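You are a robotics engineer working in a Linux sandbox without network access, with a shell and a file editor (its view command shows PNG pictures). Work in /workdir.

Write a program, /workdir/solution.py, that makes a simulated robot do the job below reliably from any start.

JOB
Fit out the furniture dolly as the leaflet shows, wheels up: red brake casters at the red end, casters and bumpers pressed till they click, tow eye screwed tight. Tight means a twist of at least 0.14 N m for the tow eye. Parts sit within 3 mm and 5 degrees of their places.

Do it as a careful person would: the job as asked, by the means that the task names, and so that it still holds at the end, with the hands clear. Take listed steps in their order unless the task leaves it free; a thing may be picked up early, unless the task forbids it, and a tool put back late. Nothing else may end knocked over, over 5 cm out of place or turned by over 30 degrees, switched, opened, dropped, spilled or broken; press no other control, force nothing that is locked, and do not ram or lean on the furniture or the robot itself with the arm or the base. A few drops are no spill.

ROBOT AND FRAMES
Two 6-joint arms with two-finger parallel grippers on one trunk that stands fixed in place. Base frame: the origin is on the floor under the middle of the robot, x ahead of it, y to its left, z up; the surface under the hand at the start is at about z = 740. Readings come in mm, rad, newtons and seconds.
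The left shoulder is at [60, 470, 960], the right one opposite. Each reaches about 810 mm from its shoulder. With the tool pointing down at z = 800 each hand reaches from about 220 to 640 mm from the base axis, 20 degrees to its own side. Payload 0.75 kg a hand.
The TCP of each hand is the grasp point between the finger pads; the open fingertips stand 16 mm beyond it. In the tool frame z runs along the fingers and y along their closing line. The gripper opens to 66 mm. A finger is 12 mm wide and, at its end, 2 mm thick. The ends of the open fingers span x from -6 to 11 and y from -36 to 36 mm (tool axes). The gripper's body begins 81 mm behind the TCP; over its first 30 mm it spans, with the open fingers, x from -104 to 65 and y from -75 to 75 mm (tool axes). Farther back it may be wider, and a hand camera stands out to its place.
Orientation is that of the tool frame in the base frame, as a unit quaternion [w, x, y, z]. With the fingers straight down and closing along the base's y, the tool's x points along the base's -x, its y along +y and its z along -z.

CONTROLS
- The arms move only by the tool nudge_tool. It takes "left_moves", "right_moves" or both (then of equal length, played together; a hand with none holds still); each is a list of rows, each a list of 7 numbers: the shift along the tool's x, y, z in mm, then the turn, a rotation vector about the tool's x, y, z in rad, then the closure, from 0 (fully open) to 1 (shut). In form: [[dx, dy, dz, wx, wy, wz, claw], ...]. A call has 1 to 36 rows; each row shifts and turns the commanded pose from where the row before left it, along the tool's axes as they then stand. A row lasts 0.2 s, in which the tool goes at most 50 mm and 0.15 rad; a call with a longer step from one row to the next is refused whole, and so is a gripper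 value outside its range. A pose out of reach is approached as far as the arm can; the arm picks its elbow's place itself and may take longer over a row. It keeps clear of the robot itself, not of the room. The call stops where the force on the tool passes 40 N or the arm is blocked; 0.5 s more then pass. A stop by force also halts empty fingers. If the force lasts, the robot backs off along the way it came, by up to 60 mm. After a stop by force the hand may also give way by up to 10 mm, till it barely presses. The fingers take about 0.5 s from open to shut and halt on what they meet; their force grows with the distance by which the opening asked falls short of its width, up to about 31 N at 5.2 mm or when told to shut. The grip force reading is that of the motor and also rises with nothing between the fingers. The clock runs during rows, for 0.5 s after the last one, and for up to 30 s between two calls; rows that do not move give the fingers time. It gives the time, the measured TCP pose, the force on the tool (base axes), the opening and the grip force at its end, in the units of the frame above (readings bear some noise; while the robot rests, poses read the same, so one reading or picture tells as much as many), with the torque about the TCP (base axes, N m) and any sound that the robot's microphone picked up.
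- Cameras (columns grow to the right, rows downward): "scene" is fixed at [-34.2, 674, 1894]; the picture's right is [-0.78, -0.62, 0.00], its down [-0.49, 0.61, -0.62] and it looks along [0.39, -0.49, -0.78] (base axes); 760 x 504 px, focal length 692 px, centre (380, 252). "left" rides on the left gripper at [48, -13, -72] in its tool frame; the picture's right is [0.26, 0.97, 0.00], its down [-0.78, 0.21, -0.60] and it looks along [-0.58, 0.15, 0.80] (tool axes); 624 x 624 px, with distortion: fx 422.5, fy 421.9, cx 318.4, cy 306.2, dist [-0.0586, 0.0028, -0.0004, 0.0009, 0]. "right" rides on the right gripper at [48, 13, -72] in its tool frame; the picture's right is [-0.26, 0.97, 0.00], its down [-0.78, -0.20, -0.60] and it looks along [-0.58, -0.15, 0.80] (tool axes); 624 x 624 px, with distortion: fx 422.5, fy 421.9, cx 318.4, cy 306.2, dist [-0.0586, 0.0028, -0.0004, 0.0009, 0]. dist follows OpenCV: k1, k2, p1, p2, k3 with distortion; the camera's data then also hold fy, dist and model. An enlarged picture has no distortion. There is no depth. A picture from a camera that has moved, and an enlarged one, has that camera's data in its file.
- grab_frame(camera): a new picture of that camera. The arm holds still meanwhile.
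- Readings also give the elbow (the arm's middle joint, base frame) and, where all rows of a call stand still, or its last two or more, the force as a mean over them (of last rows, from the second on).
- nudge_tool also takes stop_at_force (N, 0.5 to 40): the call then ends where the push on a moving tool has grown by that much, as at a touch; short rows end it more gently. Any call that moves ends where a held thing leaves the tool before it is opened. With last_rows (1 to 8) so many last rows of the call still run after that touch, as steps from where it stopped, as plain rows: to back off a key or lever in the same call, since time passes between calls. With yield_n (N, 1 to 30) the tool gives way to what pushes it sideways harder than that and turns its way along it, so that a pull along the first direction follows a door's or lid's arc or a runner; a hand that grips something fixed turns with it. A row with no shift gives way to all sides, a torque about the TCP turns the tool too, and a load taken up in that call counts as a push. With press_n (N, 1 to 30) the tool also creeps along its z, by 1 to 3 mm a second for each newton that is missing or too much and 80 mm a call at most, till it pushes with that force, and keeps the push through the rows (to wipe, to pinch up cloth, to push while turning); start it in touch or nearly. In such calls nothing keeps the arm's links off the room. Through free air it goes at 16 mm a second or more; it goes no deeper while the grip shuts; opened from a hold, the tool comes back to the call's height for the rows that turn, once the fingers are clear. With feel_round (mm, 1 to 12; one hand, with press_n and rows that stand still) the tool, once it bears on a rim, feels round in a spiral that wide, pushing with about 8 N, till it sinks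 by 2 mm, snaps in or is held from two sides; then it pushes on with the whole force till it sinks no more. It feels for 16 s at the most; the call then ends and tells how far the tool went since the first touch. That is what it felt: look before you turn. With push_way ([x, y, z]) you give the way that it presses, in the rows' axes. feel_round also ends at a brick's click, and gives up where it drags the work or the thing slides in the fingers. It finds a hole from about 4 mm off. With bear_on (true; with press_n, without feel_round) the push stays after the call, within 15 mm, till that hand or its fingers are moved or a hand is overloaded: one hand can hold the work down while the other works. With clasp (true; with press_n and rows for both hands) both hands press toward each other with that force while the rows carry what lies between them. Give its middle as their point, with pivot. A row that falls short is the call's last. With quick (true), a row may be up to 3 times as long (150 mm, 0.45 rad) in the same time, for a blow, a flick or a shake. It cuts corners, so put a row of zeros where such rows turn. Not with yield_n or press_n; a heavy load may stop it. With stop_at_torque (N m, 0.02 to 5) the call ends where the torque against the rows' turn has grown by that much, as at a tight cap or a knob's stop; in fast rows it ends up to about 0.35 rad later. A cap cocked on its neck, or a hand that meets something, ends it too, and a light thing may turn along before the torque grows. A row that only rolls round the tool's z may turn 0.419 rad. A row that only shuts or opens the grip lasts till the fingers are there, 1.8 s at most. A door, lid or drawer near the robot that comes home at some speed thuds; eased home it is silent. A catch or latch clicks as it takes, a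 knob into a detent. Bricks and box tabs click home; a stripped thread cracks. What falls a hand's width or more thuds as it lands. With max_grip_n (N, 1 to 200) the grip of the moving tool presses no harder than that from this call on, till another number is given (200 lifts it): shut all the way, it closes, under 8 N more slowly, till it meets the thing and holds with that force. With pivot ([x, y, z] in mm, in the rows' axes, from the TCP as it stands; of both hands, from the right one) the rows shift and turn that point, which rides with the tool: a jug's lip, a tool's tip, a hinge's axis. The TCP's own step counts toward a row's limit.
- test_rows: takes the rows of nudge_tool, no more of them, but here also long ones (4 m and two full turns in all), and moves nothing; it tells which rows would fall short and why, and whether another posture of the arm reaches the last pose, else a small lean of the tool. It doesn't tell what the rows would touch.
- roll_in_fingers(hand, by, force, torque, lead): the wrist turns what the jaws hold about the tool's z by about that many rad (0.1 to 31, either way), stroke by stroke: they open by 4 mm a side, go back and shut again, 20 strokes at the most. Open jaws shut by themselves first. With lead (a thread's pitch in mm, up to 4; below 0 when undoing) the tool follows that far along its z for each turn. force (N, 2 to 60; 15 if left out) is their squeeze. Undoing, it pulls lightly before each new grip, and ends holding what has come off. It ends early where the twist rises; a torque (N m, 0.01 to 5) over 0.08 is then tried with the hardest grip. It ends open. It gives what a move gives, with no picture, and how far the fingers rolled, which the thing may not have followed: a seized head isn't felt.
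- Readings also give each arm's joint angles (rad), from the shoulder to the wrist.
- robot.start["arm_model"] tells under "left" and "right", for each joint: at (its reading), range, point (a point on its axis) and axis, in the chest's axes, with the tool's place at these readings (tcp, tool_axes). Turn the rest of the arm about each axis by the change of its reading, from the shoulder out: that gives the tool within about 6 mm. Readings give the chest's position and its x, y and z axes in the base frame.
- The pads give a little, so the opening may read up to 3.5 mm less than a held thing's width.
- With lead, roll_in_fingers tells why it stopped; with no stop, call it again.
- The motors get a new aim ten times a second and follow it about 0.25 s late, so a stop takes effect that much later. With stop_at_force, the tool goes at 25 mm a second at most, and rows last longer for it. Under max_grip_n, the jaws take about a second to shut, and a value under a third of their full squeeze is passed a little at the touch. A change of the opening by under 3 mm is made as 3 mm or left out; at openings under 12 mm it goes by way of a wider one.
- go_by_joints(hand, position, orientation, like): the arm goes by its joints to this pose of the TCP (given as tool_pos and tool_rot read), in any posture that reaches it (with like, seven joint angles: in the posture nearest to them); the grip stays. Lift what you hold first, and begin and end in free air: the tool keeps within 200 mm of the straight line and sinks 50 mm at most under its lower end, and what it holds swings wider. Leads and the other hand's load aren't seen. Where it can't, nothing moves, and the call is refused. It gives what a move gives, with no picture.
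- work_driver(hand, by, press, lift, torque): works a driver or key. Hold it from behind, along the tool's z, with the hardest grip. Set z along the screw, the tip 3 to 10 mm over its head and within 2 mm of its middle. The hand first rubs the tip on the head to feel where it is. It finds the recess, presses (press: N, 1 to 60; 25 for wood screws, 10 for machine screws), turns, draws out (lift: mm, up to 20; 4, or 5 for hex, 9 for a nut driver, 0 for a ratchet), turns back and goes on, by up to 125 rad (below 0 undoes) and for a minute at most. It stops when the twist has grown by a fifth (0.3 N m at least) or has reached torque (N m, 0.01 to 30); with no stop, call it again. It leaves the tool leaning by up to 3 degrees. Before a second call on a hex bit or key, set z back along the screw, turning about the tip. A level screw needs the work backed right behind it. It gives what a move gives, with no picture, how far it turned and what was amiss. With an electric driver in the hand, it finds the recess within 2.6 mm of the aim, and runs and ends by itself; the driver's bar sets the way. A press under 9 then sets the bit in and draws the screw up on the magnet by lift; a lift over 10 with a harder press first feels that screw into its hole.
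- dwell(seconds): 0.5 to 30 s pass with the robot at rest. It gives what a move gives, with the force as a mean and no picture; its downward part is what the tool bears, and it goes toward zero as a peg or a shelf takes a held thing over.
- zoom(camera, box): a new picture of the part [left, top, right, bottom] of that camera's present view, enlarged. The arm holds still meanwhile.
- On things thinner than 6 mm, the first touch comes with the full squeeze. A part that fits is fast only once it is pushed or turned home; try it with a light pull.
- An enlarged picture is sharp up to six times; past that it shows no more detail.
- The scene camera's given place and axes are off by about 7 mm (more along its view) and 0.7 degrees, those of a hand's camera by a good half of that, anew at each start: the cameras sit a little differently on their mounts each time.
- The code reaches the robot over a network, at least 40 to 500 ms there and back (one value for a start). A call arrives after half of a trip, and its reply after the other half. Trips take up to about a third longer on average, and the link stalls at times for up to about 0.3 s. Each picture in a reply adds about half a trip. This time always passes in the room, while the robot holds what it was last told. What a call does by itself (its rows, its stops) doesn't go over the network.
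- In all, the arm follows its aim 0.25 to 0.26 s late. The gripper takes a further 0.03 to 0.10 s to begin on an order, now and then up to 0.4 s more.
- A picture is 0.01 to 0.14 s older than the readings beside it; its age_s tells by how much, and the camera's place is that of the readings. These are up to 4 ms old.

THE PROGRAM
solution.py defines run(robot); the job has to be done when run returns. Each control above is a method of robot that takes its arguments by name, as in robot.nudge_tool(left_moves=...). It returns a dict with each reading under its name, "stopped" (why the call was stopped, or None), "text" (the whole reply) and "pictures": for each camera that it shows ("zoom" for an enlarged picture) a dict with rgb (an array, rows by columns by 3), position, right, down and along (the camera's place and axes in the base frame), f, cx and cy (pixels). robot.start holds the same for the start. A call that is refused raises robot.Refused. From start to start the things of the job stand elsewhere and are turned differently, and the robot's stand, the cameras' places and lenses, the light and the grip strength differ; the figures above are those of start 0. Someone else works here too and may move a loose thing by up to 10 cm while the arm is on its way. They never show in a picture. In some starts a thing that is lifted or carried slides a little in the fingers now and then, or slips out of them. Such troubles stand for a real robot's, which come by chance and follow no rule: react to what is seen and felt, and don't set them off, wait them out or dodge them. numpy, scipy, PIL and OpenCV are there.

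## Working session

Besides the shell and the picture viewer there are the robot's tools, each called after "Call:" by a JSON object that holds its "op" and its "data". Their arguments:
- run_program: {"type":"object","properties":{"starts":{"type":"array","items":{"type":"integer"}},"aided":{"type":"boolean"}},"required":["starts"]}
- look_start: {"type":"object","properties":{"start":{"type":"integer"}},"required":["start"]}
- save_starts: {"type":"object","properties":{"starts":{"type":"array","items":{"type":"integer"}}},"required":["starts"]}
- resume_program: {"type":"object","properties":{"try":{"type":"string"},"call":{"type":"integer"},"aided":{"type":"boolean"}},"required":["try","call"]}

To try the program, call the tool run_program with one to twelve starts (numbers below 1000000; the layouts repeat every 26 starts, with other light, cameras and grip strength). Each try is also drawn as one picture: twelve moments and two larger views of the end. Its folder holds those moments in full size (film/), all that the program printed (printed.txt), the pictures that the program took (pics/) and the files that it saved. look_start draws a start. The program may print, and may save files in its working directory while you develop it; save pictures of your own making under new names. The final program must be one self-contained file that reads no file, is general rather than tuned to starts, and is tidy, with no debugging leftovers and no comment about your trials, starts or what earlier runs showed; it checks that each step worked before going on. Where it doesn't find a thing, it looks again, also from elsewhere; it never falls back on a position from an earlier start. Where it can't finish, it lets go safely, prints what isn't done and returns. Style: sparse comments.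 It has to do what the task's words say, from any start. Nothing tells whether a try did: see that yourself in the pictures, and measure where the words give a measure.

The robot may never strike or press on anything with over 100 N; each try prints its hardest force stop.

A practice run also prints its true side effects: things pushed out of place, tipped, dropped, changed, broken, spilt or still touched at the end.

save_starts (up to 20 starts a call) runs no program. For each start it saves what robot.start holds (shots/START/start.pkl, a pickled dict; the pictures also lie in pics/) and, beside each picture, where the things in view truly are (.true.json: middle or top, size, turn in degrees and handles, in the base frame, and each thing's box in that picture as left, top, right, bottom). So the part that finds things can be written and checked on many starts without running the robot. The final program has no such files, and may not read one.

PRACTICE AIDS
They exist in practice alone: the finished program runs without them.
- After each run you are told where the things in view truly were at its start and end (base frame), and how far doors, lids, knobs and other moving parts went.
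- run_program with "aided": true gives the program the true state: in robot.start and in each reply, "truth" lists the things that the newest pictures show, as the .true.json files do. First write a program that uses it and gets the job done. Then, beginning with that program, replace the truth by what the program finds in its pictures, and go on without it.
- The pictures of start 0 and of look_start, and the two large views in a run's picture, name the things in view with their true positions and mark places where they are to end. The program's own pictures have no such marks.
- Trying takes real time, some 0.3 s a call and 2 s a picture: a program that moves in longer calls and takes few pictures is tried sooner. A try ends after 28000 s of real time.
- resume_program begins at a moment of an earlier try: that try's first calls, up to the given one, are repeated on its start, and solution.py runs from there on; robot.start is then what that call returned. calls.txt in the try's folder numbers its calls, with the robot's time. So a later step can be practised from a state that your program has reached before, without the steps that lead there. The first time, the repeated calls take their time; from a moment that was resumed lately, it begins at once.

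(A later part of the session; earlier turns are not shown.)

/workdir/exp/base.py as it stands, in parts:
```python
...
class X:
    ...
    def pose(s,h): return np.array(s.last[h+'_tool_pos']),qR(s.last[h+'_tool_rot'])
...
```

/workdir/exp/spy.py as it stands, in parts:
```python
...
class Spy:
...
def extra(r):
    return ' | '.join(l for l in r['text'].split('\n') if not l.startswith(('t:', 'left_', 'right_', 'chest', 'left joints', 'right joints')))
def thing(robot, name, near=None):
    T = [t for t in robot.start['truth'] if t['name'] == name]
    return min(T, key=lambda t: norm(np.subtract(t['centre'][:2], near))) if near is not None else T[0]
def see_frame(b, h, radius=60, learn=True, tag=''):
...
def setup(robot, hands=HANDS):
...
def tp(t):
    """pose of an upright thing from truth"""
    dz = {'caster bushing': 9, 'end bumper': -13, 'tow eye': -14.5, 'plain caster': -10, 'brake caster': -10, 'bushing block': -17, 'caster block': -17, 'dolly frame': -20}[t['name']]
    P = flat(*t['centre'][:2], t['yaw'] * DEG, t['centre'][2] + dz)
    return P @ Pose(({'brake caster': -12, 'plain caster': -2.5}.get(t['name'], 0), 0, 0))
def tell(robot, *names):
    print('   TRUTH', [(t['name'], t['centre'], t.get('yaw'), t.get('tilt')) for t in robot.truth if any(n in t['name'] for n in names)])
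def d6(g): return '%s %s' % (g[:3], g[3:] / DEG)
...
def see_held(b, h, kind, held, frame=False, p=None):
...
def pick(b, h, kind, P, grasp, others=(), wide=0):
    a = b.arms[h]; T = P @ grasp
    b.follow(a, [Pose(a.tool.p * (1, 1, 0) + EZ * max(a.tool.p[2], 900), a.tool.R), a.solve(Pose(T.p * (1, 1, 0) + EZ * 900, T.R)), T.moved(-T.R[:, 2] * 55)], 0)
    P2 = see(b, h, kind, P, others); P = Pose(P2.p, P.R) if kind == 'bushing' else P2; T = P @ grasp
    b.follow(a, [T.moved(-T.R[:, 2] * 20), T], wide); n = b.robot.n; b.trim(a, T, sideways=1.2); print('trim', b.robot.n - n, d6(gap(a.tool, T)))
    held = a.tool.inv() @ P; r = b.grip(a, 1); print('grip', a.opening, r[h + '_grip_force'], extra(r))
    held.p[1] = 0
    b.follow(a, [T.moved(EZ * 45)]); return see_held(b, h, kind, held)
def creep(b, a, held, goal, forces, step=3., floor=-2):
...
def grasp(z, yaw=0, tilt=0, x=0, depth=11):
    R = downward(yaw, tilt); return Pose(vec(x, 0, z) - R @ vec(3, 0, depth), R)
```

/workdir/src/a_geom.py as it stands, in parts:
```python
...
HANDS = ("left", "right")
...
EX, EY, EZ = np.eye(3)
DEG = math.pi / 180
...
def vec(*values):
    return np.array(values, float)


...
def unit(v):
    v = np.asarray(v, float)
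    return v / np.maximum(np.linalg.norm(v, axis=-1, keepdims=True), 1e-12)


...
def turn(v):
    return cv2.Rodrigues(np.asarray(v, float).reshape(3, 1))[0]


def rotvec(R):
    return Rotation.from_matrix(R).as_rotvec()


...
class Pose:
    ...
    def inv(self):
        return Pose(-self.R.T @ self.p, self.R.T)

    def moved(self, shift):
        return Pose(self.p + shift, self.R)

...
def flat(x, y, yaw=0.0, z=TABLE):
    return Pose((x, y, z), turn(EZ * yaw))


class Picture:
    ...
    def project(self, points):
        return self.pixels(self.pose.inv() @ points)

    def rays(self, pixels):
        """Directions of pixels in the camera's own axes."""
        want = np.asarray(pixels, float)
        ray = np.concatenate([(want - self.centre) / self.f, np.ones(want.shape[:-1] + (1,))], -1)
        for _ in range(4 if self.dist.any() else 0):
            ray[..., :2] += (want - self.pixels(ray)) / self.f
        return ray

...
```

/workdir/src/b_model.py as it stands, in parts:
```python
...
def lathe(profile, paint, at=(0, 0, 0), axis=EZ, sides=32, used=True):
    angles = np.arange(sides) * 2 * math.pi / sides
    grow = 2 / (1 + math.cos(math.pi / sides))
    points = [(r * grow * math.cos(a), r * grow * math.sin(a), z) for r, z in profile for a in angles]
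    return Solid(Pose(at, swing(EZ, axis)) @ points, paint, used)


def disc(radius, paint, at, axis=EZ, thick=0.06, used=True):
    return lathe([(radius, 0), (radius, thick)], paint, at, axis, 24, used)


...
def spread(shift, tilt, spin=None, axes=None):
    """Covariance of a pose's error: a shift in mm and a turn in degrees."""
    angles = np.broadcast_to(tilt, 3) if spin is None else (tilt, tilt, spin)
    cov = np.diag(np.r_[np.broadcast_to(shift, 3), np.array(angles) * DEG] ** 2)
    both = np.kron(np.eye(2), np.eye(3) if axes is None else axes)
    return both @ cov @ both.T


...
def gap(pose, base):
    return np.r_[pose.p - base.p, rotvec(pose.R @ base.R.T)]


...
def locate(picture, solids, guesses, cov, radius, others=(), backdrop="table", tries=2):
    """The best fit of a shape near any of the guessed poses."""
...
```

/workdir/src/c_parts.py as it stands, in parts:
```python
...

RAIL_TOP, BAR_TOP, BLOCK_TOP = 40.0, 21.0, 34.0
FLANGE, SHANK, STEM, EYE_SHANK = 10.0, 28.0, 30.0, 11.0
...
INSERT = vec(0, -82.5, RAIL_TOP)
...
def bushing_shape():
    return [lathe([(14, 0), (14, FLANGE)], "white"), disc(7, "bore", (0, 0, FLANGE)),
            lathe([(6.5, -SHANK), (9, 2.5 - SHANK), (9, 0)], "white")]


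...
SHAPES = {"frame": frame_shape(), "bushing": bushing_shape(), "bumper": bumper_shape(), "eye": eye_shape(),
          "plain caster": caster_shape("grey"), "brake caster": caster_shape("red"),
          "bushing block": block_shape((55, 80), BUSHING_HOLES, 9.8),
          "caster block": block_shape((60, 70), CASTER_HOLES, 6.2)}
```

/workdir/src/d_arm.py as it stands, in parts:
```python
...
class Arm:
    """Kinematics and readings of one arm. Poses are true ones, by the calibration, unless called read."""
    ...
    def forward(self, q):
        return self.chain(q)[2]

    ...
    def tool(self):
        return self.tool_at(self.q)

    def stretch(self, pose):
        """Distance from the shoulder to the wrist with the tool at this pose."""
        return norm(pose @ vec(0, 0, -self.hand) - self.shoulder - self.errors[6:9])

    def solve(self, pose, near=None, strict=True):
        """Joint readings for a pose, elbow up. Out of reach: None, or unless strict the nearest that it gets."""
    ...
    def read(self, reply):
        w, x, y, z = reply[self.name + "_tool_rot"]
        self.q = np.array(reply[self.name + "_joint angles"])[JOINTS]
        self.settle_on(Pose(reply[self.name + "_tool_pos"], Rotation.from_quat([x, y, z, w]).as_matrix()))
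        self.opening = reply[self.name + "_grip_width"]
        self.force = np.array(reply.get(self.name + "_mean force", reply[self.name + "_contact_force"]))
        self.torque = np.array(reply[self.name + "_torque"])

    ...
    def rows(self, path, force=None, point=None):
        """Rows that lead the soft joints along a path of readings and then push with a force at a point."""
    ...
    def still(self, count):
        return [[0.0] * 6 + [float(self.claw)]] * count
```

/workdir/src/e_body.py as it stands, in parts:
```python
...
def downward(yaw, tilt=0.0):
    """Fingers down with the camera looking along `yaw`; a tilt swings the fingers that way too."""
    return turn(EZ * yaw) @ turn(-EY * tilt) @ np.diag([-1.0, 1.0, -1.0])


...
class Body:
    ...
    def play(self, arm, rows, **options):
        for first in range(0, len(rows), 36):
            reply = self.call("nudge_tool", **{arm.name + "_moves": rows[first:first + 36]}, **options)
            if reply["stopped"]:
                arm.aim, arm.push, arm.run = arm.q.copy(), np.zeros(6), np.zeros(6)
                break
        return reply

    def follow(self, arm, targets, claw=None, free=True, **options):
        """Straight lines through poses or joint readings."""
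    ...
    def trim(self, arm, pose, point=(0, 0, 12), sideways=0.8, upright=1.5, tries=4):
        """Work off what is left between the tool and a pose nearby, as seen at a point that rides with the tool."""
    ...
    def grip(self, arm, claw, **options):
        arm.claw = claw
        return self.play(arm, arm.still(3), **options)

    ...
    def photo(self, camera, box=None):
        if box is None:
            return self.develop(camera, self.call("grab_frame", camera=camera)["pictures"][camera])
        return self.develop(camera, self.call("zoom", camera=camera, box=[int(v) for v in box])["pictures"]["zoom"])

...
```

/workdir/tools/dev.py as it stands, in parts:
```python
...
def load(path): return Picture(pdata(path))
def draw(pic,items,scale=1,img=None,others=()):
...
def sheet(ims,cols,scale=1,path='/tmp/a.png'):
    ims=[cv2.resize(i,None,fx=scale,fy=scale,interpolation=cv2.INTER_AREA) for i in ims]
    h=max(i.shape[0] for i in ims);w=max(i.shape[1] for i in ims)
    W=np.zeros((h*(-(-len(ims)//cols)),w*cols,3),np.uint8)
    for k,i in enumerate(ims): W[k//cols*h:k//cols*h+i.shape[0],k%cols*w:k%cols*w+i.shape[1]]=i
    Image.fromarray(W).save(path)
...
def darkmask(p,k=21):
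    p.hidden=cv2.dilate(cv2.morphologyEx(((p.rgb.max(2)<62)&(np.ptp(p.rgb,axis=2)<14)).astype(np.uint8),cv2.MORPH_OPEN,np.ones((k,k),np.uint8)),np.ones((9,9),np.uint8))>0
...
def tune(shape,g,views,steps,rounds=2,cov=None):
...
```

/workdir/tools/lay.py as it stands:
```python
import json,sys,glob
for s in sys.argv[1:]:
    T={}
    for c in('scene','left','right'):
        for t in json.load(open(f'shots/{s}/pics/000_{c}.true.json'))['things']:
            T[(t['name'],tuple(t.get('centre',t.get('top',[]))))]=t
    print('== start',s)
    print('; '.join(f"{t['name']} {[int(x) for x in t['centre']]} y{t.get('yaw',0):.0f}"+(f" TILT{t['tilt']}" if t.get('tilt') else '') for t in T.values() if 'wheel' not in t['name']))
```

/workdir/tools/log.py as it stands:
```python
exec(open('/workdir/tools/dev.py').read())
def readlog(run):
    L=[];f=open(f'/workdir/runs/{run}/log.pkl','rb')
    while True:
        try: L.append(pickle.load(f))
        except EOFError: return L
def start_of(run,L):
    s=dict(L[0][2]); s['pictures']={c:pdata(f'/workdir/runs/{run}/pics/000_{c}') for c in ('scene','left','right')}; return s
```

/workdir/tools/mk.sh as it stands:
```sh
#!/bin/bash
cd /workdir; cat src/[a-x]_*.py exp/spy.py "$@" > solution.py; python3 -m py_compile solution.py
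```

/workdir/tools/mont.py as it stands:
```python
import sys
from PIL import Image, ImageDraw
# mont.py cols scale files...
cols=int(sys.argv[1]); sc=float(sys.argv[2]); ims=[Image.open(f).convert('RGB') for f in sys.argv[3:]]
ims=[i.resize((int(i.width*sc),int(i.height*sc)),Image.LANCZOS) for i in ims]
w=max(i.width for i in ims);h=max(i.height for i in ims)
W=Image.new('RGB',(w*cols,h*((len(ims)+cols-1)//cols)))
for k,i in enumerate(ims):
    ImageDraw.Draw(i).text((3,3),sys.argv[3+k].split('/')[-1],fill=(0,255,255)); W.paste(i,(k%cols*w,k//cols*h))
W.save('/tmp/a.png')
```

View /tmp/a.png

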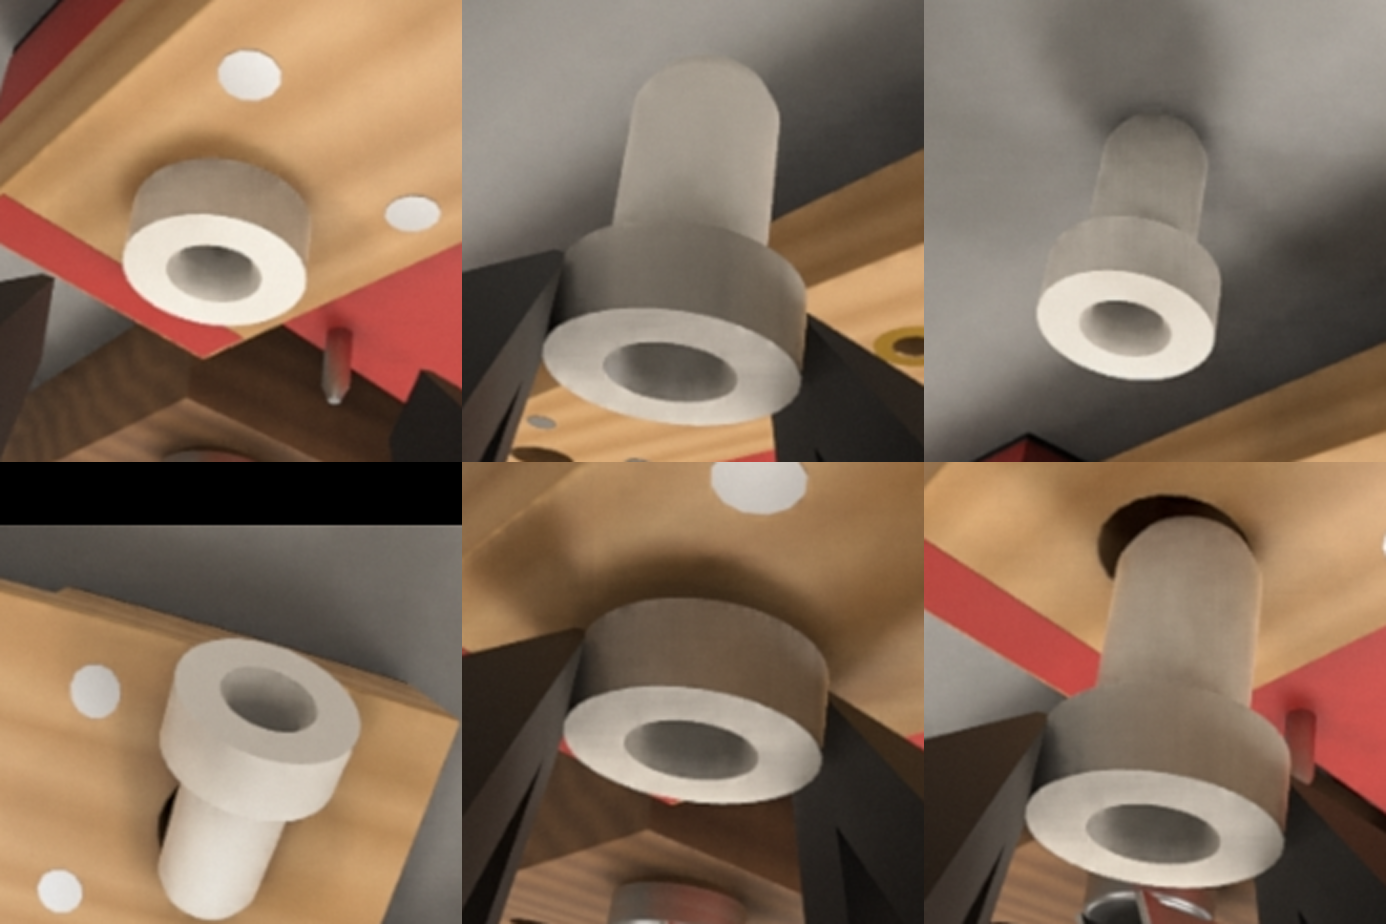

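```bash
cd /workdir; cat > /tmp/t3.py <<'E'
exec(open('/workdir/tools/dev.py').read())
def shape(g):
    return [lathe([(13.9, -g['fl']), (13.9, 0)], "white"), disc(g['bore'], "bore", (0, 0, 0)),
            lathe([(g['tip'], -g['L']), (g['r'], g['ch']-g['L']), (g['r'], -g['fl'])], "white")]
g=dict(fl=10.5,bore=7,tip=6.8,r=9,ch=2.5,L=38)
views=[]
for n,(x,y),z in (('108',(346,266),88),('101',(305,186),125),('117',(333,265),88),('111',(333,265),88)):
    p=load(f'runs/006_start12/pics/{n}_left'); darkmask(p)
    P=Pose(p.pose@(p.rays(vec(x,y))*z))
    f=locate(p,shape(g),[P.moved(unit(P.p-p.pose.p)*d) for d in(-8,0,8)],spread(8,3,1),30,tries=4,backdrop=None); print(n,f.score,f.count,f.pose.p,rotvec(f.pose.R)/DEG); views.append([p,f.pose,()])
g=tune(shape,g,views,dict(fl=.3,bore=.2,tip=.3,r=.15,ch=.4),3,spread(3,1.,1))
ims=[]
for p,P,o in views:
    im=draw(p,[(shape(g),P)],3);x,y=(p.project(P@vec(0,0,-15))*3).astype(int);im=np.pad(im,((300,300),(300,300),(0,0)));ims.append(im[y:y+600,x:x+600])
sheet(ims,2,1)
E
python3 /tmp/t3.py
```

```text
108 0.9240225623984045 113.10036163756473 [299.35  18.52 826.51] [-1.7  -0.54  0.01]
101 0.9328825241435706 87.50438076466692 [299.97  14.31 782.98] [-1.75 -0.86 -0.02]
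117 0.9038346883962012 114.24470461327988 [ 376.27 -122.46  823.9 ] [-0.08 -1.15 -0.01]
111 0.8986765223995853 112.33456529994822 [ 377.18 -123.87  831.89] [-0.56 -1.47 -0.  ]
{'fl': 9.86, 'bore': 6.99, 'tip': 6.67, 'r': 8.91, 'ch': 2.91, 'L': 38}
{'fl': 9.74, 'bore': 6.98, 'tip': 6.51, 'r': 8.9, 'ch': 3.13, 'L': 38}
{'fl': 9.72, 'bore': 6.97, 'tip': 6.54, 'r': 8.9, 'ch': 3.42, 'L': 38}
```

View /tmp/a.png

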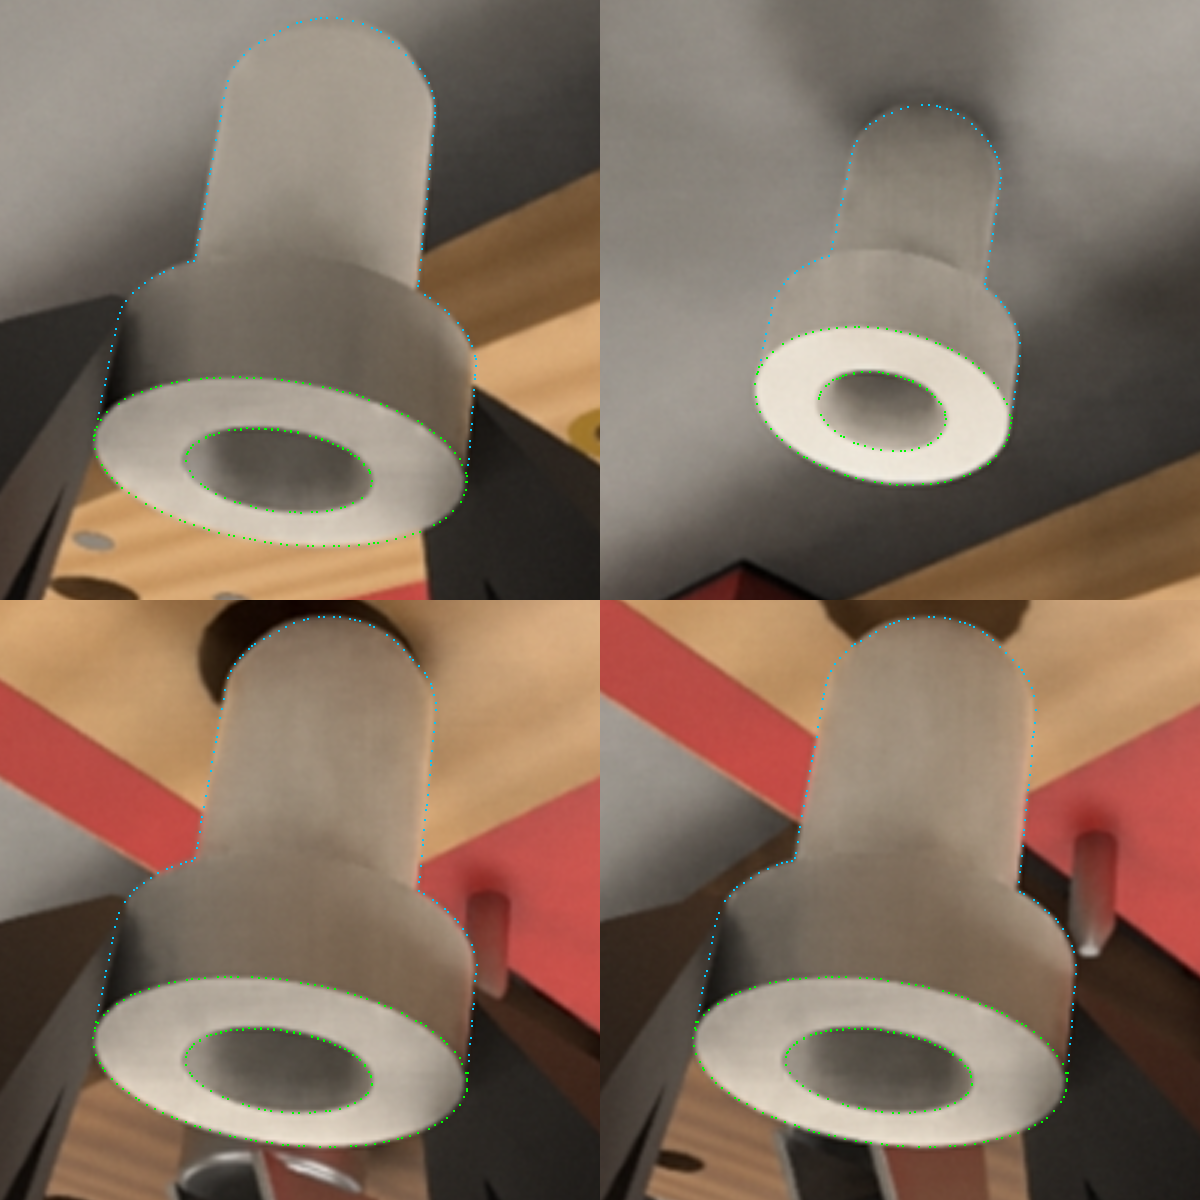

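```bash
cd /workdir; sed -i 's/RAIL_TOP, BAR_TOP, BLOCK_TOP = 40.0, 21.0/RAIL_TOP, BAR_TOP, BLOCK_TOP = 41.0, 22.0/; s/(9, 2.5 - SHANK)/(9, 3.5 - SHANK)/' src/c_parts.py
cat > /tmp/t2.py <<'E'
exec(open('/workdir/tools/log.py').read())
np.set_printoptions(precision=1)
run=sys.argv[1];L=readlog(run)
st=start_of(run,L)
for h in HANDS:
  a=Arm(h,st)
  C=Pose(a.read_pose.p+(0,0,0),downward(0)); qc=a.q; D=[]
  for i,(n,kw,r) in enumerate(L[1:],1):
    if h+'_moves' not in kw: continue
    for row in kw[h+'_moves']: C=C@Pose(row[:3],turn(row[3:6]))
    qp=a.q.copy();a.read(r);qc0=qc
    qc=a.solve(C,a.q,strict=False)
    D.append((i,(qc-qc0)*1e3,(a.q-qp)*1e3,(a.q-qc)*1e3,a.stretch(a.tool),a.force[2]))
  for j in (0,1,2,3,4):
    print(h,'joint',j,' '.join('%d:%s%.0f>%.0f|%.0f'%(i,'*' if fz>7 else '',np.clip(dc[j],-99,99),np.clip(m[j],-99,99),e[j]) for i,dc,m,e,s,fz in D if h=='left' and j in(0,1,2) and fz<7))
E
python3 /tmp/t2.py 006_start12 | head -3
```

```text
left joint 0 1:-99>-99|3 3:99>99|-2 5:-99>-99|3 7:99>99|-1 9:-99>-99|1 17:99>99|-3 19:7>10|0 20:-7>-2|6 21:-0>-3|3 22:4>-0|-2 24:-99>-99|0 26:8>6|-2 27:-7>-2|3 29:7>2|-1 30:-6>-0|4 31:0>-1|4 32:0>-1|3 44:-0>1|-2 45:0>-0|-3 46:-0>-0|-2 48:-99>-99|5 50:9>9|5 51:-0>-4|1 52:-6>-7|-0 53:0>2|1 54:-0>0|1 55:6>1|-4 57:99>99|-1 59:-12>-5|6 60:0>-4|2 61:0>-2|1 62:0>0|1 63:-0>-1|0 65:5>3|-2 76:0>-7|2 77:0>-1|1 79:99>99|2 81:7>7|2 82:9>3|-4 83:0>3|-1 84:0>-0|-2 85:-7>-6|-1 87:4>5|-1 89:-5>0|4 90:-0>-1|2 91:0>1|3 92:-0>-1|2 93:0>-1|1 95:0>-1|0 96:4>3|-1 97:-6>-1|4 98:0>-1|3 99:0>0|3 100:0>0|3 101:0>2|5 103:0>0|4 109:-0>1|5 110:0>-2|3 111:8>4|-1 113:-99>-99|-2
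left joint 1 1:-99>-99|14 3:99>99|-8 5:99>99|-5 7:99>99|2 9:-99>-99|16 17:99>99|-22 19:99>99|-18 20:-0>0|-18 21:-0>0|-17 22:-99>-99|23 24:99>99|-15 26:13>17|-11 27:-0>2|-9 29:-42>1|34 30:54>3|-16 31:7>10|-13 32:8>12|-9 44:-68>6|-10 45:0>4|-7 46:-99>-71|35 48:-99>-99|-25 50:99>99|-21 51:0>1|-21 52:-0>-0|-21 53:-0>1|-20 54:0>0|-19 55:-99>-99|12 57:99>99|-16 59:19>17|-17 60:0>6|-11 61:-0>-1|-12 62:0>0|-11 63:-0>1|-10 65:-38>-3|24 76:-0>10|-11 77:-99>-73|29 79:-84>-99|-14 81:99>99|-13 82:-0>-0|-13 83:-0>1|-12 84:-0>0|-12 85:-99>-99|26 87:99>99|-7 89:7>9|-5 90:0>1|-4 91:-0>1|-2 92:0>-0|-3 93:-0>-1|-4 95:0>2|-2 96:14>10|-7 97:10>10|-8 98:6>2|-11 99:7>7|-11 100:6>10|-7 101:7>3|-11 103:6>1|-22 109:-62>-0|-14 110:-0>0|-13 111:-99>-99|33 113:-99>-99|10
left joint 2 1:99>99|-9 3:-99>-99|4 5:-99>-99|5 7:-99>-99|-8 9:99>99|-8 17:-49>-41|-0 19:14>15|2 20:-29>-16|14 21:0>-2|12 22:1>-5|6 24:-99>-99|3 26:5>1|-1 27:-22>-11|10 29:33>20|-3 30:-2>8|8 31:-12>-4|16 32:-0>-8|9 44:-26>-12|2 45:0>-4|-1 46:-37>-29|7 48:99>99|-2 50:30>29|-3 51:-0>5|2 52:-23>-8|17 53:0>-1|16 54:0>-1|14 55:-17>-14|17 57:-99>-99|-2 59:-21>-5|14 60:0>-11|4 61:-0>1|5 62:-0>-1|4 63:0>-1|3 65:21>13|-5 76:-0>-9|4 77:-46>-38|11 79:99>99|1 81:-99>-99|6 82:-0>1|7 83:0>-2|5 84:0>-0|5 85:20>10|-5 87:-99>-99|-2 89:16>8|-10 90:-0>7|-3 91:-21>-9|9 92:-0>-3|6 93:0>2|8 95:25>15|-3 96:-1>3|0 97:-13>-8|5 98:16>11|0 99:-15>-3|12 100:-0>-6|6 101:16>5|-5 103:-11>-6|6 109:-28>-2|11 110:0>-1|10 111:99>99|1 113:99>99|-7
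```

```bash
cd /workdir
cat > exp/e3.py <<'E'
def roll(b, a, angle, dz=0., **kw):
    n = math.ceil(abs(angle) / .3); rows = [[0., 0., dz / n, 0., 0., angle / n, float(a.claw)]] * n
    P = a.forward(a.aim) @ Pose((0, 0, dz), turn(EZ * angle)); a.aim = a.solve(P.moved(a.errors[6:9]), a.aim + a.errors[:6] * 0, strict=False) + a.errors[:6]
    return b.play(a, rows + a.still(2), **kw)
def eye(robot):
    b = setup(robot, ['left']); a = b.arms['left']
    P = tp(thing(robot, 'tow eye')); blk = tp(thing(robot, 'bushing block')); print(P.p)
    held = pick(b, 'left', 'eye', P, grasp(8.5, 0, 0, -3), [(SHAPES['bushing block'], blk)], .5); tell(robot, 'eye'); print('held', held.p, rotvec(held.R @ downward(0)) / DEG)
    goal = Pose(b.frame @ INSERT)
    for yaw in range(0, 360, 10):
        G = goal @ Pose(R=turn(EZ * yaw * DEG)); q = a.solve(G @ held.inv())
        if q is not None and -2.9 < q[5] * a.signs[5] < -2.6: break
    goal = G; T = goal @ held.inv(); print('yaw', yaw, q)
    b.follow(a, [a.tool.moved(EZ * 40), a.solve(T.moved(EZ * 90)), T.moved(EZ * 25)])
    F0 = b.frame; held = see_held(b, 'left', 'eye', held, True); goal = b.frame @ F0.inv() @ goal
    T = (goal @ held.inv()).moved(EZ * 13); pt = held @ vec(0, 0, -11)
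    b.follow(a, [T]); n = b.robot.n; b.trim(a, T, pt, .5, tries=6); print('trim', b.robot.n - n, d6(gap(a.tool @ held, goal)))
    see_held(b, 'left', 'eye', held, True); print('  seen', d6(gap(b.seen, goal))); tell(robot, 'eye', 'frame')
    creep(b, a, held, goal, [0, 2], 2.); see_held(b, 'left', 'eye', held, True); tell(robot, 'eye')
    def say(tag, r): print(tag, 'pos', (a.tool @ held).p - goal.p, 'q5 %.2f' % a.q[5], 'F', a.force, 'T', a.torque.round(2).tolist(), a.opening, extra(r)[:150])
    for k in range(5): say('first', roll(b, a, 1.1, .2))
    b.photo('left'); tell(robot, 'eye')
    for k in range(22):
        b.play(a, a.rows([a.q]) + a.still(1)); b.grip(a, .2); roll(b, a, -math.pi); b.photo('left'); tell(robot, 'eye'); r = b.grip(a, 1); say('regrip', r)
        r = roll(b, a, math.pi, .6, stop_at_torque=.16); say('stroke', r)
        if r['stopped']: break
    for k in range(3):
        r = roll(b, a, .02); say('more', r)
    b.grip(a, .2); b.follow(a, [a.tool.moved(EZ * 50)]); b.photo('left'); tell(robot, 'eye', 'frame')
def drag(robot):
    b = setup(robot, ['left']); a = b.arms['left']; F = b.frame; print('frame', F.p, F.yaw / DEG)
    opts = [(a.stretch(T), k, T) for k, T in enumerate(F @ Pose((x, y, 0)) @ grasp(RAIL_TOP - 8, yaw) for x in (-50, 0, 50) for y in (-82.5, 82.5) for yaw in (0, math.pi)) if T.R[0, 0] < .3]
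    T = min(opts)[2]; g = F.inv() @ T; print('stretch', min(opts)[0])
    b.follow(a, [a.solve(T.moved(EZ * 80)), T.moved(EZ * 25)], 0); see_frame(b, 'left', 30); b.trim(a, T.moved(EZ * 25)); b.follow(a, [T]); b.trim(a, T, sideways=1.5); b.grip(a, 1); print('open', a.opening)
    for dx, dy, dyaw in ((-40, 0, 0), (-80, 0, 0), (-80, 0, 20), (-80, 20, 40)):
        G = flat(F.p[0] + dx, F.p[1] + dy, F.yaw + dyaw * DEG); r = b.follow(a, [G @ g], free=False); print('drag', G.p, G.yaw / DEG, d6(gap(a.tool, G @ g)), a.force, a.torque, a.opening, extra(r))
        b.photo('left'); tell(robot, 'frame')
    b.grip(a, 0); b.follow(a, [a.tool.moved(EZ * 60)]); b.photo('left'); tell(robot, 'frame')
    r = b.arms['right']; b.follow(a, [a.solve(Pose((330, 60, 950), downward(-90 * DEG, 80 * DEG)))])
    b.follow(r, [r.solve(Pose((330, -130, 1000), downward(90 * DEG, 40 * DEG)))]); b.photo('right')
    for k in range(3):
        roll(b, a, math.pi / 2 * (1, -2, -.9)[k]); b.photo('right'); x, y = b.photo('scene').project(a.tool @ vec(0, 0, -80)); b.photo('scene', (x - 90, y - 70, x + 90, y + 70))
def run(robot):
    robot = Spy(robot)
    (eye if abs(thing(robot, 'dolly frame')['centre'][0] - 458) < 2 else drag)(robot)
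E
python3 tools/lay.py 3 4 6 8 9; tools/mk.sh exp/e3.py
```

```text
== start 3
dolly frame [550, 127, 760] y-83; caster bushing [330, 296, 759] y49; caster bushing [333, 104, 759] y-39; caster bushing [627, 439, 764] y91 TILT5; caster bushing [410, 350, 759] y-2; plain caster [504, -146, 784] y-3; plain caster [500, -216, 784] y-3; brake caster [593, -151, 784] y-3; brake caster [590, -221, 784] y-3; end bumper [377, 440, 753] y-83; end bumper [367, -113, 753] y-95; tow eye [599, 375, 789] y-95; bushing block [545, 380, 757] y-95
== start 4
dolly frame [555, 27, 760] y86; caster bushing [360, 291, 759] y-104; caster bushing [367, 212, 759] y-158; caster bushing [308, 231, 759] y60; caster bushing [548, 368, 751] y0 TILT79; plain caster [536, -241, 784] y27; plain caster [568, -303, 784] y27; brake caster [616, -200, 784] y27; brake caster [648, -263, 784] y27; end bumper [377, 111, 753] y25; end bumper [361, -153, 753] y-92; tow eye [550, 279, 789] y-95; top hub [330, -710, 756] y90; bushing block [496, 284, 757] y-95; tension knob [330, -620, 752] y90; new brake [440, -710, 756] y90
== start 6
dolly frame [505, 60, 760] y-1; caster bushing [365, 240, 759] y111; caster bushing [574, 256, 759] y93; caster bushing [391, 391, 759] y154; caster bushing [483, 319, 764] y83 TILT6; plain caster [462, -142, 784] y23; plain caster [489, -207, 784] y23; brake caster [545, -108, 784] y23; brake caster [572, -172, 784] y23; end bumper [449, 235, 753] y10; end bumper [374, -162, 753] y-26; tow eye [595, 384, 789] y-90; bushing block [540, 385, 757] y-90
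== start 8
dolly frame [456, 91, 760] y-91; caster bushing [679, 243, 759] y44; caster bushing [637, 173, 759] y-37; caster bushing [424, 422, 759] y133; plain caster [575, -135, 784] y-19; plain caster [552, -201, 784] y-19; brake caster [659, -164, 784] y-19; brake caster [636, -230, 784] y-19; end bumper [338, 318, 753] y60; tow eye [554, 329, 789] y-92; top hub [330, -660, 756] y90; new brake [440, -660, 756] y90; tension knob [330, -570, 752] y90; narrow film roll [540, -660, 790] y90; bushing block [499, 331, 757] y-92; film dispenser stand [455, -525, 817] y-90
== start 9
dolly frame [542, 29, 760] y-11; caster bushing [681, 403, 759] y39; caster bushing [500, 246, 759] y62; caster bushing [679, 236, 759] y-13; caster bushing [366, 380, 759] y-26; plain caster [441, -190, 784] y4; plain caster [446, -260, 784] y4; brake caster [531, -184, 784] y4; brake caster [535, -254, 784] y4; end bumper [353, 296, 753] y124; end bumper [356, -174, 753] y1; tow eye [602, 331, 789] y-88; caster block [481, -223, 757] y-86
```

Call:
{"op": "run_program", "data": {"starts": [12,9], "aided": true}}

```text
start 12: the program ran to its end; ended at 362 s after 175 calls; force stops 0; side effects: dolly eye on the floor; picture: runs/007_start12/film.png
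truly, at the start (base frame, mm): dolly frame middle [458.0, 9.0, 760.0], turned -89.0 degrees; caster bushing middle [617.0, 281.0, 759.0], turned 86.0 degrees; caster bushing middle [304.0, 23.0, 759.0], turned 29.0 degrees; caster bushing middle [621.0, 172.0, 759.0], turned 42.0 degrees; caster bushing middle [331.0, 312.0, 759.0], turned 151.0 degrees; plain caster middle [456.0, -202.0, 784.0], turned 4.0 degrees; plain caster middle [371.0, -307.0, 756.0], turned 25.0 degrees; brake caster middle [546.0, -196.0, 784.0], turned 4.0 degrees; brake caster middle [531.0, -322.0, 754.0], turned 82.0 degrees; end bumper middle [309.0, 214.0, 753.0], turned -92.0 degrees; end bumper middle [301.0, -229.0, 753.0], turned -11.0 degrees; tow eye middle [526.0, 272.0, 789.0], turned -80.0 degrees; caster wheel middle [468.0, -201.0, 817.0], turned to 0.0 degrees (shut 0.0, open 360.0); caster wheel middle [368.0, -272.0, 753.0], turned to 7.0 degrees (shut 0.0, open 360.0); bushing block middle [472.0, 263.0, 757.0], turned -80.0 degrees; caster wheel middle [548.0, -196.0, 817.0], turned to 0.0 degrees (shut 0.0, open 360.0)
truly, at the end (base frame, mm): dolly frame middle [459.0, 7.0, 760.0], turned -89.0 degrees; caster bushing middle [617.0, 281.0, 759.0], turned 86.0 degrees; caster bushing middle [304.0, 23.0, 759.0], turned 29.0 degrees; caster bushing middle [621.0, 172.0, 759.0], turned 42.0 degrees; caster bushing middle [331.0, 312.0, 759.0], turned 151.0 degrees; plain caster middle [456.0, -202.0, 784.0], turned 4.0 degrees; plain caster middle [371.0, -307.0, 756.0], turned 25.0 degrees; brake caster middle [546.0, -196.0, 784.0], turned 4.0 degrees; brake caster middle [531.0, -322.0, 754.0], turned 82.0 degrees; end bumper middle [309.0, 214.0, 753.0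], turned -92.0 degrees; end bumper middle [301.0, -229.0, 753.0], turned -11.0 degrees; caster wheel middle [468.0, -201.0, 817.0], turned to 0.0 degrees (shut 0.0, open 360.0); caster wheel middle [548.0, -196.0, 817.0], turned to 0.0 degrees (shut 0.0, open 360.0); worn brake middle [330.0, -525.0, 756.0], turned 90.0 degrees; caster wheel middle [368.0, -272.0, 753.0], turned to 7.0 degrees (shut 0.0, open 360.0); caster block middle [496.0, -234.0, 757.0], turned -86.0 degrees
truly, parts that move: caster wheel turns from 0 (shut) to 360 (open) degrees: 0 at the start, 0 to 0 on the way, 0 at the end; caster wheel turns from 0 (shut) to 360 (open) degrees: 7 at the start, 7 to 7 on the way, 7 at the end; caster wheel turns from 0 (shut) to 360 (open) degrees: 0 at the start, 0 to 0 on the way, 0 at the end; caster wheel turns from 0 (shut) to 360 (open) degrees: 7 at the start, 7 to 7 on the way, 7 at the end
3.0, 53.0, 8.0], 167.0, 101)]
regrip pos [ 0.3  2.4 -3.9] q5 0.39 F [0.  1.8 4.8] T [-0.29, -0.06, 0.01] 0.0 
stroke pos [ 3.2 -1.4 -3.8] q5 -2.74 F [-5.2  5.2  6.4] T [-0.01, 0.12, 0.1] 0.0 
   TRUTH [('tow eye', [403.0, 53.0, 8.0], 167.0, 101)]
regrip pos [ 2.6  2.9 -4.1] q5 0.39 F [2.5 0.1 6.8] T [0.17, 0.16, 0.01] 0.0 
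stroke pos [ 3.2 -1.9 -3.9] q5 -2.75 F [-3.5  2.4  7. ] T [-0.03, -0.06, -0.04] 0.0 
   TRUTH [('tow eye', [403.0, 53.0, 8.0], 167.0, 101)]
regrip pos [ 6.3  5.7 -3.8] q5 0.39 F [1.1 4.1 8.2] T [0.1, 0.14, 0.04] 0.0 
stroke pos [ 3.  -3.9 -3.9] q5 -2.75 F [ 0.9 -4.8  9.5] T [0.17, 0.2, 0.09] 0.0 
   TRUTH [('tow eye', [403.0, 53.0, 8.0], 167.0, 101)]
regrip pos [ 8.7  7.1 -4. ] q5 0.39 F [ 4.   1.9 10.7] T [0.43, 0.14, -0.04] 0.0 
stroke pos [ 4.7 -3.6 -3.9] q5 -2.75 F [-2.3  1.   9.2] T [-0.02, 0.13, 0.06] 0.0 
   TRUTH [('tow eye', [403.0, 53.0, 8.0], 167.0, 101)]
regrip pos [ 9.2  7.  -3.8] q5 0.39 F [ 7.8 -3.4 11.8] T [0.39, 0.26, -0.01] 0.0 
stroke pos [ 4.2 -3.8 -4. ] q5 -2.74 F [ 0.8 -3.9 11.7] T [0.26, 0.31, 0.09] 0.0 
   TRUTH [('tow eye', [403.0, 53.0, 8.0], 167.0, 101)]
regrip pos [ 9.4  6.3 -3.7] q5 0.39 F [ 3.5  2.8 10.4] T [0.34, 0.22, -0.02] 0.0 
stroke pos [ 5.2 -3.1 -4. ] q5 -2.74 F [-9.1 11.3  9.7] T [-0.13, -0.15, 0.02] 0.0 
   TRUTH [('tow eye', [403.0, 53.0, 8.0], 167.0, 101)]
regrip pos [11.3  6.3 -3.8] q5 0.39 F [ 6.2  0.3 12.3] T [0.43, 0.23, -0.06] 0.0 
stroke pos [ 6.3 -2.8 -4. ] q5 -2.75 F [-4.   4.8 11.4] T [0.27, 0.18, 0.01] 0.0 
   TRUTH [('tow eye', [403.0, 53.0, 8.0], 167.0, 101)]
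regrip pos [13.5  7.1 -3.8] q5 0.39 F [ 6.5  0.9 13.2] T [0.42, 0.19, -0.02] 0.0 
stroke pos [ 7.3 -1.9 -4. ] q5 -2.75 F [-4.6  6.2 11.6] T [0.05, 0.05, 0.04] 0.0 
   TRUTH [('tow eye', [403.0, 53.0, 8.0], 167.0, 101)]
regrip pos [14.7  8.1 -3.7] q5 0.39 F [ 6.7  0.6 13.7] T [0.36, 0.31, -0.02] 0.0 
stroke pos [ 7.5 -2.6 -4. ] q5 -2.75 F [-3.5  5.1 12.7] T [0.38, 0.17, 0.03] 0.0 
   TRUTH [('tow eye', [403.0, 53.0, 8.0], 167.0, 101)]
regrip pos [13.9  6.3 -3.8] q5 0.38 F [ 4.1  4.9 13.7] T [0.4, 0.29, -0.02] 0.0 
stroke pos [ 7.6 -3.5 -4.1] q5 -2.74 F [ 1.  -1.7 16.6] T [0.35, 0.25, 0.07] 0.0 
more pos [ 7.5 -3.6 -4. ] q5 -2.77 F [-1.9  2.4 15.1] T [0.3, 0.29, 0.11] 0.0 
more pos [ 7.5 -3.6 -4. ] q5 -2.78 F [-9.6 13.6 12.4] T [-0.15, -0.13, 0.0] 0.0 
more pos [ 7.6 -3.9 -4.1] q5 -2.80 F [ 1.8 -4.  18.5] T [0.42, 0.2, 0.04] 0.0 
   TRUTH [('dolly frame', [459.0, 7.0, 760.0], -89.0, 0), ('tow eye', [403.0, 53.0, 8.0], 167.0, 101)]

start 9: the program ran to its end; ended at 58 s after 42 calls; force stops 0; side effects: none; picture: runs/007_start9/film.png
truly, at the start (base frame, mm): dolly frame middle [542.0, 29.0, 760.0], turned -11.0 degrees; caster bushing middle [681.0, 403.0, 759.0], turned 39.0 degrees; caster bushing middle [500.0, 246.0, 759.0], turned 62.0 degrees; caster bushing middle [679.0, 236.0, 759.0], turned -13.0 degrees; caster bushing middle [366.0, 380.0, 759.0], turned -26.0 degrees; plain caster middle [441.0, -190.0, 784.0], turned 4.0 degrees; plain caster middle [446.0, -260.0, 784.0], turned 4.0 degrees; brake caster middle [531.0, -184.0, 784.0], turned 4.0 degrees; brake caster middle [535.0, -254.0, 784.0], turned 4.0 degrees; end bumper middle [353.0, 296.0, 753.0], turned 124.0 degrees; end bumper middle [356.0, -174.0, 753.0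], turned 1.0 degrees; tow eye middle [602.0, 331.0, 789.0], turned -88.0 degrees; caster wheel middle [453.0, -190.0, 817.0], turned to -0.0 degrees (shut 0.0, open 360.0); caster wheel middle [458.0, -259.0, 817.0], turned to -0.0 degrees (shut 0.0, open 360.0); caster wheel middle [533.0, -184.0, 817.0], turned to 0.0 degrees (shut 0.0, open 360.0); caster block middle [481.0, -223.0, 757.0], turned -86.0 degrees
truly, at the end (base frame, mm): dolly frame middle [454.0, 33.0, 760.0], turned 14.0 degrees; caster bushing middle [681.0, 403.0, 759.0], turned 39.0 degrees; caster bushing middle [500.0, 246.0, 759.0], turned 62.0 degrees; caster bushing middle [679.0, 236.0, 759.0], turned -13.0 degrees; caster bushing middle [366.0, 380.0, 759.0], turned -26.0 degrees; plain caster middle [441.0, -190.0, 784.0], turned 4.0 degrees; plain caster middle [446.0, -260.0, 784.0], turned 4.0 degrees; brake caster middle [531.0, -184.0, 784.0], turned 4.0 degrees; brake caster middle [535.0, -254.0, 784.0], turned 4.0 degrees; end bumper middle [353.0, 296.0, 753.0], turned 124.0 degrees; end bumper middle [356.0, -174.0, 753.0], turned 1.0 degrees; tow eye middle [602.0, 331.0, 789.0], turned -88.0 degrees; caster wheel middle [453.0, -190.0, 817.0], turned to -0.0 degrees (shut 0.0, open 360.0); caster wheel middle [458.0, -259.0, 817.0], turned to -0.0 degrees (shut 0.0, open 360.0); caster wheel middle [533.0, -184.0, 817.0], turned to 0.0 degrees (shut 0.0, open 360.0); caster block middle [481.0, -223.0, 757.0], turned -86.0 degrees
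truly, parts that move: caster wheel turns from 0 (shut) to 360 (open) degrees: -0 at the start, -0 to -0 on the way, -0 at the end; caster wheel turns from 0 (shut) to 360 (open) degrees: -0 at the start, -0 to -0 on the way, -0 at the end; caster wheel turns from 0 (shut) to 360 (open) degrees: 0 at the start, 0 to 0 on the way, 0 at the end; caster wheel turns from 0 (shut) to 360 (open) degrees: -0 at the start, -0 to -0 on the way, -0 at the end
left mount 0.6862901515464503 157.43496076475571 [0.8 0.6 1.1]
right mount 0.9442396117836176 203.0115165334778 [-4.5 -1.9  2.5]
   miss [ 2.9  1.7 -1.2] [1.1 0.3 0.4]
 left frame fit 0.98 763 surprise 1.7 tool err [  4.2   1.9 -10.4] [1.38, -0.06, -1.9]
   miss [-1.5 -1.8 -3.4] [-0.1  0.6 -0.2]
 left frame fit 0.99 668 surprise 41.7 tool err [-6.4 -0.7  1.9] [-0.11, 0.55, -0.02]
   miss [ 0.9 -0.3 -2.8] [ 0.5 -0.4  0.1]
 left frame fit 0.96 485 surprise 51.5 tool err [6.3 2.5 0.9] [-0.06, -0.2, -0.41]
left [ 0.  -0.6 -0.3 -1.   2.2 -1.7] [  3.9  -2.5 -16.6   0.3   1.2   2.4] [-0.3 -0.2 -0.1]
frame [541.9  29.1 740. ] -11.054651493208016
stretch 568.8666399749985
 left frame fit 0.96 577 surprise 4.7 tool err [ 0.4 -1.   0.8] [-0.04, 0.23, 0.2]
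open 54.7
drag [501.9  29.1 740. ] -11.054651493208016 [ 7.6  5.8 -3.3] [-0.  -0.5  2.5] [ 17.9 -10.9   0. ] [0.4 0.1 0.4] 54.7 
   TRUTH [('dolly frame', [520.0, 37.0, 760.0], -8.0, 0)]
drag [461.9  29.1 740. ] -11.054651493208016 [ 6.1  8.4 -5.7] [0.2 0.2 3.3] [15.1 -8.5 -1.2] [0.1 0.  0.5] 55.1 
   TRUTH [('dolly frame', [484.0, 41.0, 760.0], -6.0, 0)]
drag [461.9  29.1 740. ] 8.945348506791984 [ 0.6  2.8 -7.3] [ 0.8  0.2 -1. ] [ 9.3 -9.2 -3. ] [ 0.  -0.1 -0.4] 55.8 
   TRUTH [('dolly frame', [465.0, 29.0, 761.0], 4.0, 0)]
drag [461.9  49.1 740. ] 28.945348506791984 [-2.1 -0.5 -6.5] [ 0.7 -0.  -3.5] [  7.1 -12.3  -3.3] [-0.1 -0.1 -0.8] 58.3 
   TRUTH [('dolly frame', [454.0, 33.0, 761.0], 14.0, 0)]
   TRUTH [('dolly frame', [454.0, 33.0, 760.0], 14.0, 0)]
```

```bash
cd /workdir; sed -n '10,45p' runs/007_start12/printed.txt | cut -c1-200; python3 tools/mont.py 4 0.55 runs/007_start12/v*.jpg $(ls runs/007_start12/pics/*left.png | sed -n '10,12p')
```

```text
[526.  272.  774.5]
see eye 0.20 28 [-2.   4.8 -1.5] [ 0.1 -0.1  6.9]
trim 1 [ 0.6 -0.3 -0.5] [0.1 0.5 0.3]
grip 4.6 31.8 
held eye 0.10 2 [-0. -0.  0.] [0. 0. 0.] opening 4.6
   TRUTH [('tow eye', [531.0, 262.0, 834.0], -68.0, 6)]
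held [ 0.3 -0.  19.1] [-0.4 -0.3  0.3]
yaw 100 [ 1.   0.9  1.  -0.   1.2  2.8]
held eye 0.46 11 [ 3.2 -1.4  1.3] [ 0.  -2.2 -0.1] opening 4.6
  frame 1.00 137 su 1.3 tool err [ 0.4 -0.5 -0.5] [-0.4 -0.1  0.1]
trim 6 [-0.9  1.7 10.2] [0.2 0.1 0.1]
held eye 0.51 10 [-2.7 -2.6 -0.2] [-0.   0.7 -0.2] opening 4.6
  frame 1.00 135 su 0.5 tool err [ 0.3 -0.2 -0.1] [-0.2 -0.   0.1]
  seen [ 2.3  5.  10.3] [-0.7  0.1  0.4]
   TRUTH [('dolly frame', [458.0, 9.0, 760.0], -89.0, 0), ('tow eye', [369.0, 32.0, 809.0], 104.0, 6)]
   creep f 0 [ 0.5 -3.  12.5] [-0.5 -0.4  0.1] F [-8.  12.5  0.9] 4.6 
   creep f 2 [-0.9  0.2  8.9] [0.2 0.2 0.2] F [ 0.7 -1.1  2.2] 4.6 
   creep f 2 [-1.   0.8  7.8] [0.3 0.3 0.2] F [-4.9  6.8  5.3] 4.6 
   creep f 2 [ 0.4 -1.   7.5] [-0.2 -0.1  0.1] F [ 0.3 -1.4  8.1] 4.5 
held eye 0.45 8 [-2.1 -1.  -0.4] [-0.   0.4 -0.2] opening 4.5
  frame 1.01 138 su 0.6 tool err [ 0.3 -0.2  0. ] [-0.1 -0.   0.1]
   TRUTH [('tow eye', [370.0, 29.0, 807.0], 104.0, 6)]
first pos [-3.6 -1.7  6.9] q5 1.65 F [ 1.3 -3.   8.1] T [0.04, -0.18, 0.03] 4.5 
first pos [-4.2  3.1  6. ] q5 0.56 F [-1.4  1.1  4.5] T [-0.04, -0.09, 0.01] 4.5 
first pos [1.2 8.  5.8] q5 -0.54 F [1.6 0.4 6.1] T [0.13, 0.13, 0.07] 4.5 
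first pos [4.9 6.  6.2] q5 -1.64 F [0.1 0.8 4.5] T [-0.03, 0.04, -0.01] 4.3 
first pos [3.6 0.8 6. ] q5 -2.74 F [ 0.8 -1.7  5.2] T [0.24, 0.33, 0.08] 4.3 
   TRUTH [('tow eye', [361.0, 21.0, 807.0], 149.0, 2)]
   TRUTH [('tow eye', [388.0, 54.0, 15.0], -170.0, 77)]
regrip pos [-4.8  4.2  4. ] q5 0.39 F [-6.5  9.4  1.1] T [-0.11, -0.1, -0.01] 0.0 
stroke pos [3.7 2.  4.8] q5 -2.74 F [-4.9  7.   1.5] T [0.16, 0.17, 0.03] 0.0 
   TRUTH [('tow eye', [403.0, 53.0, 8.0], 167.0, 101)]
regrip pos [-4.9  4.7  1.9] q5 0.39 F [-2.9  4.7  1.1] T [-0.23, -0.18, -0.05] 0.0 
stroke pos [4.1 2.1 1.4] q5 -2.75 F [-0.6  0.4  1. ] T [-0.23, -0.2, 0.0] 0.0 
   TRUTH [('tow eye', [403.0, 53.0, 8.0], 167.0, 101)]
regrip pos [-3.   3.2  1.5] q5 0.39 F [ 0.5 -1.   1.7] T [0.16, 0.2, -0.01] 0.0 
```

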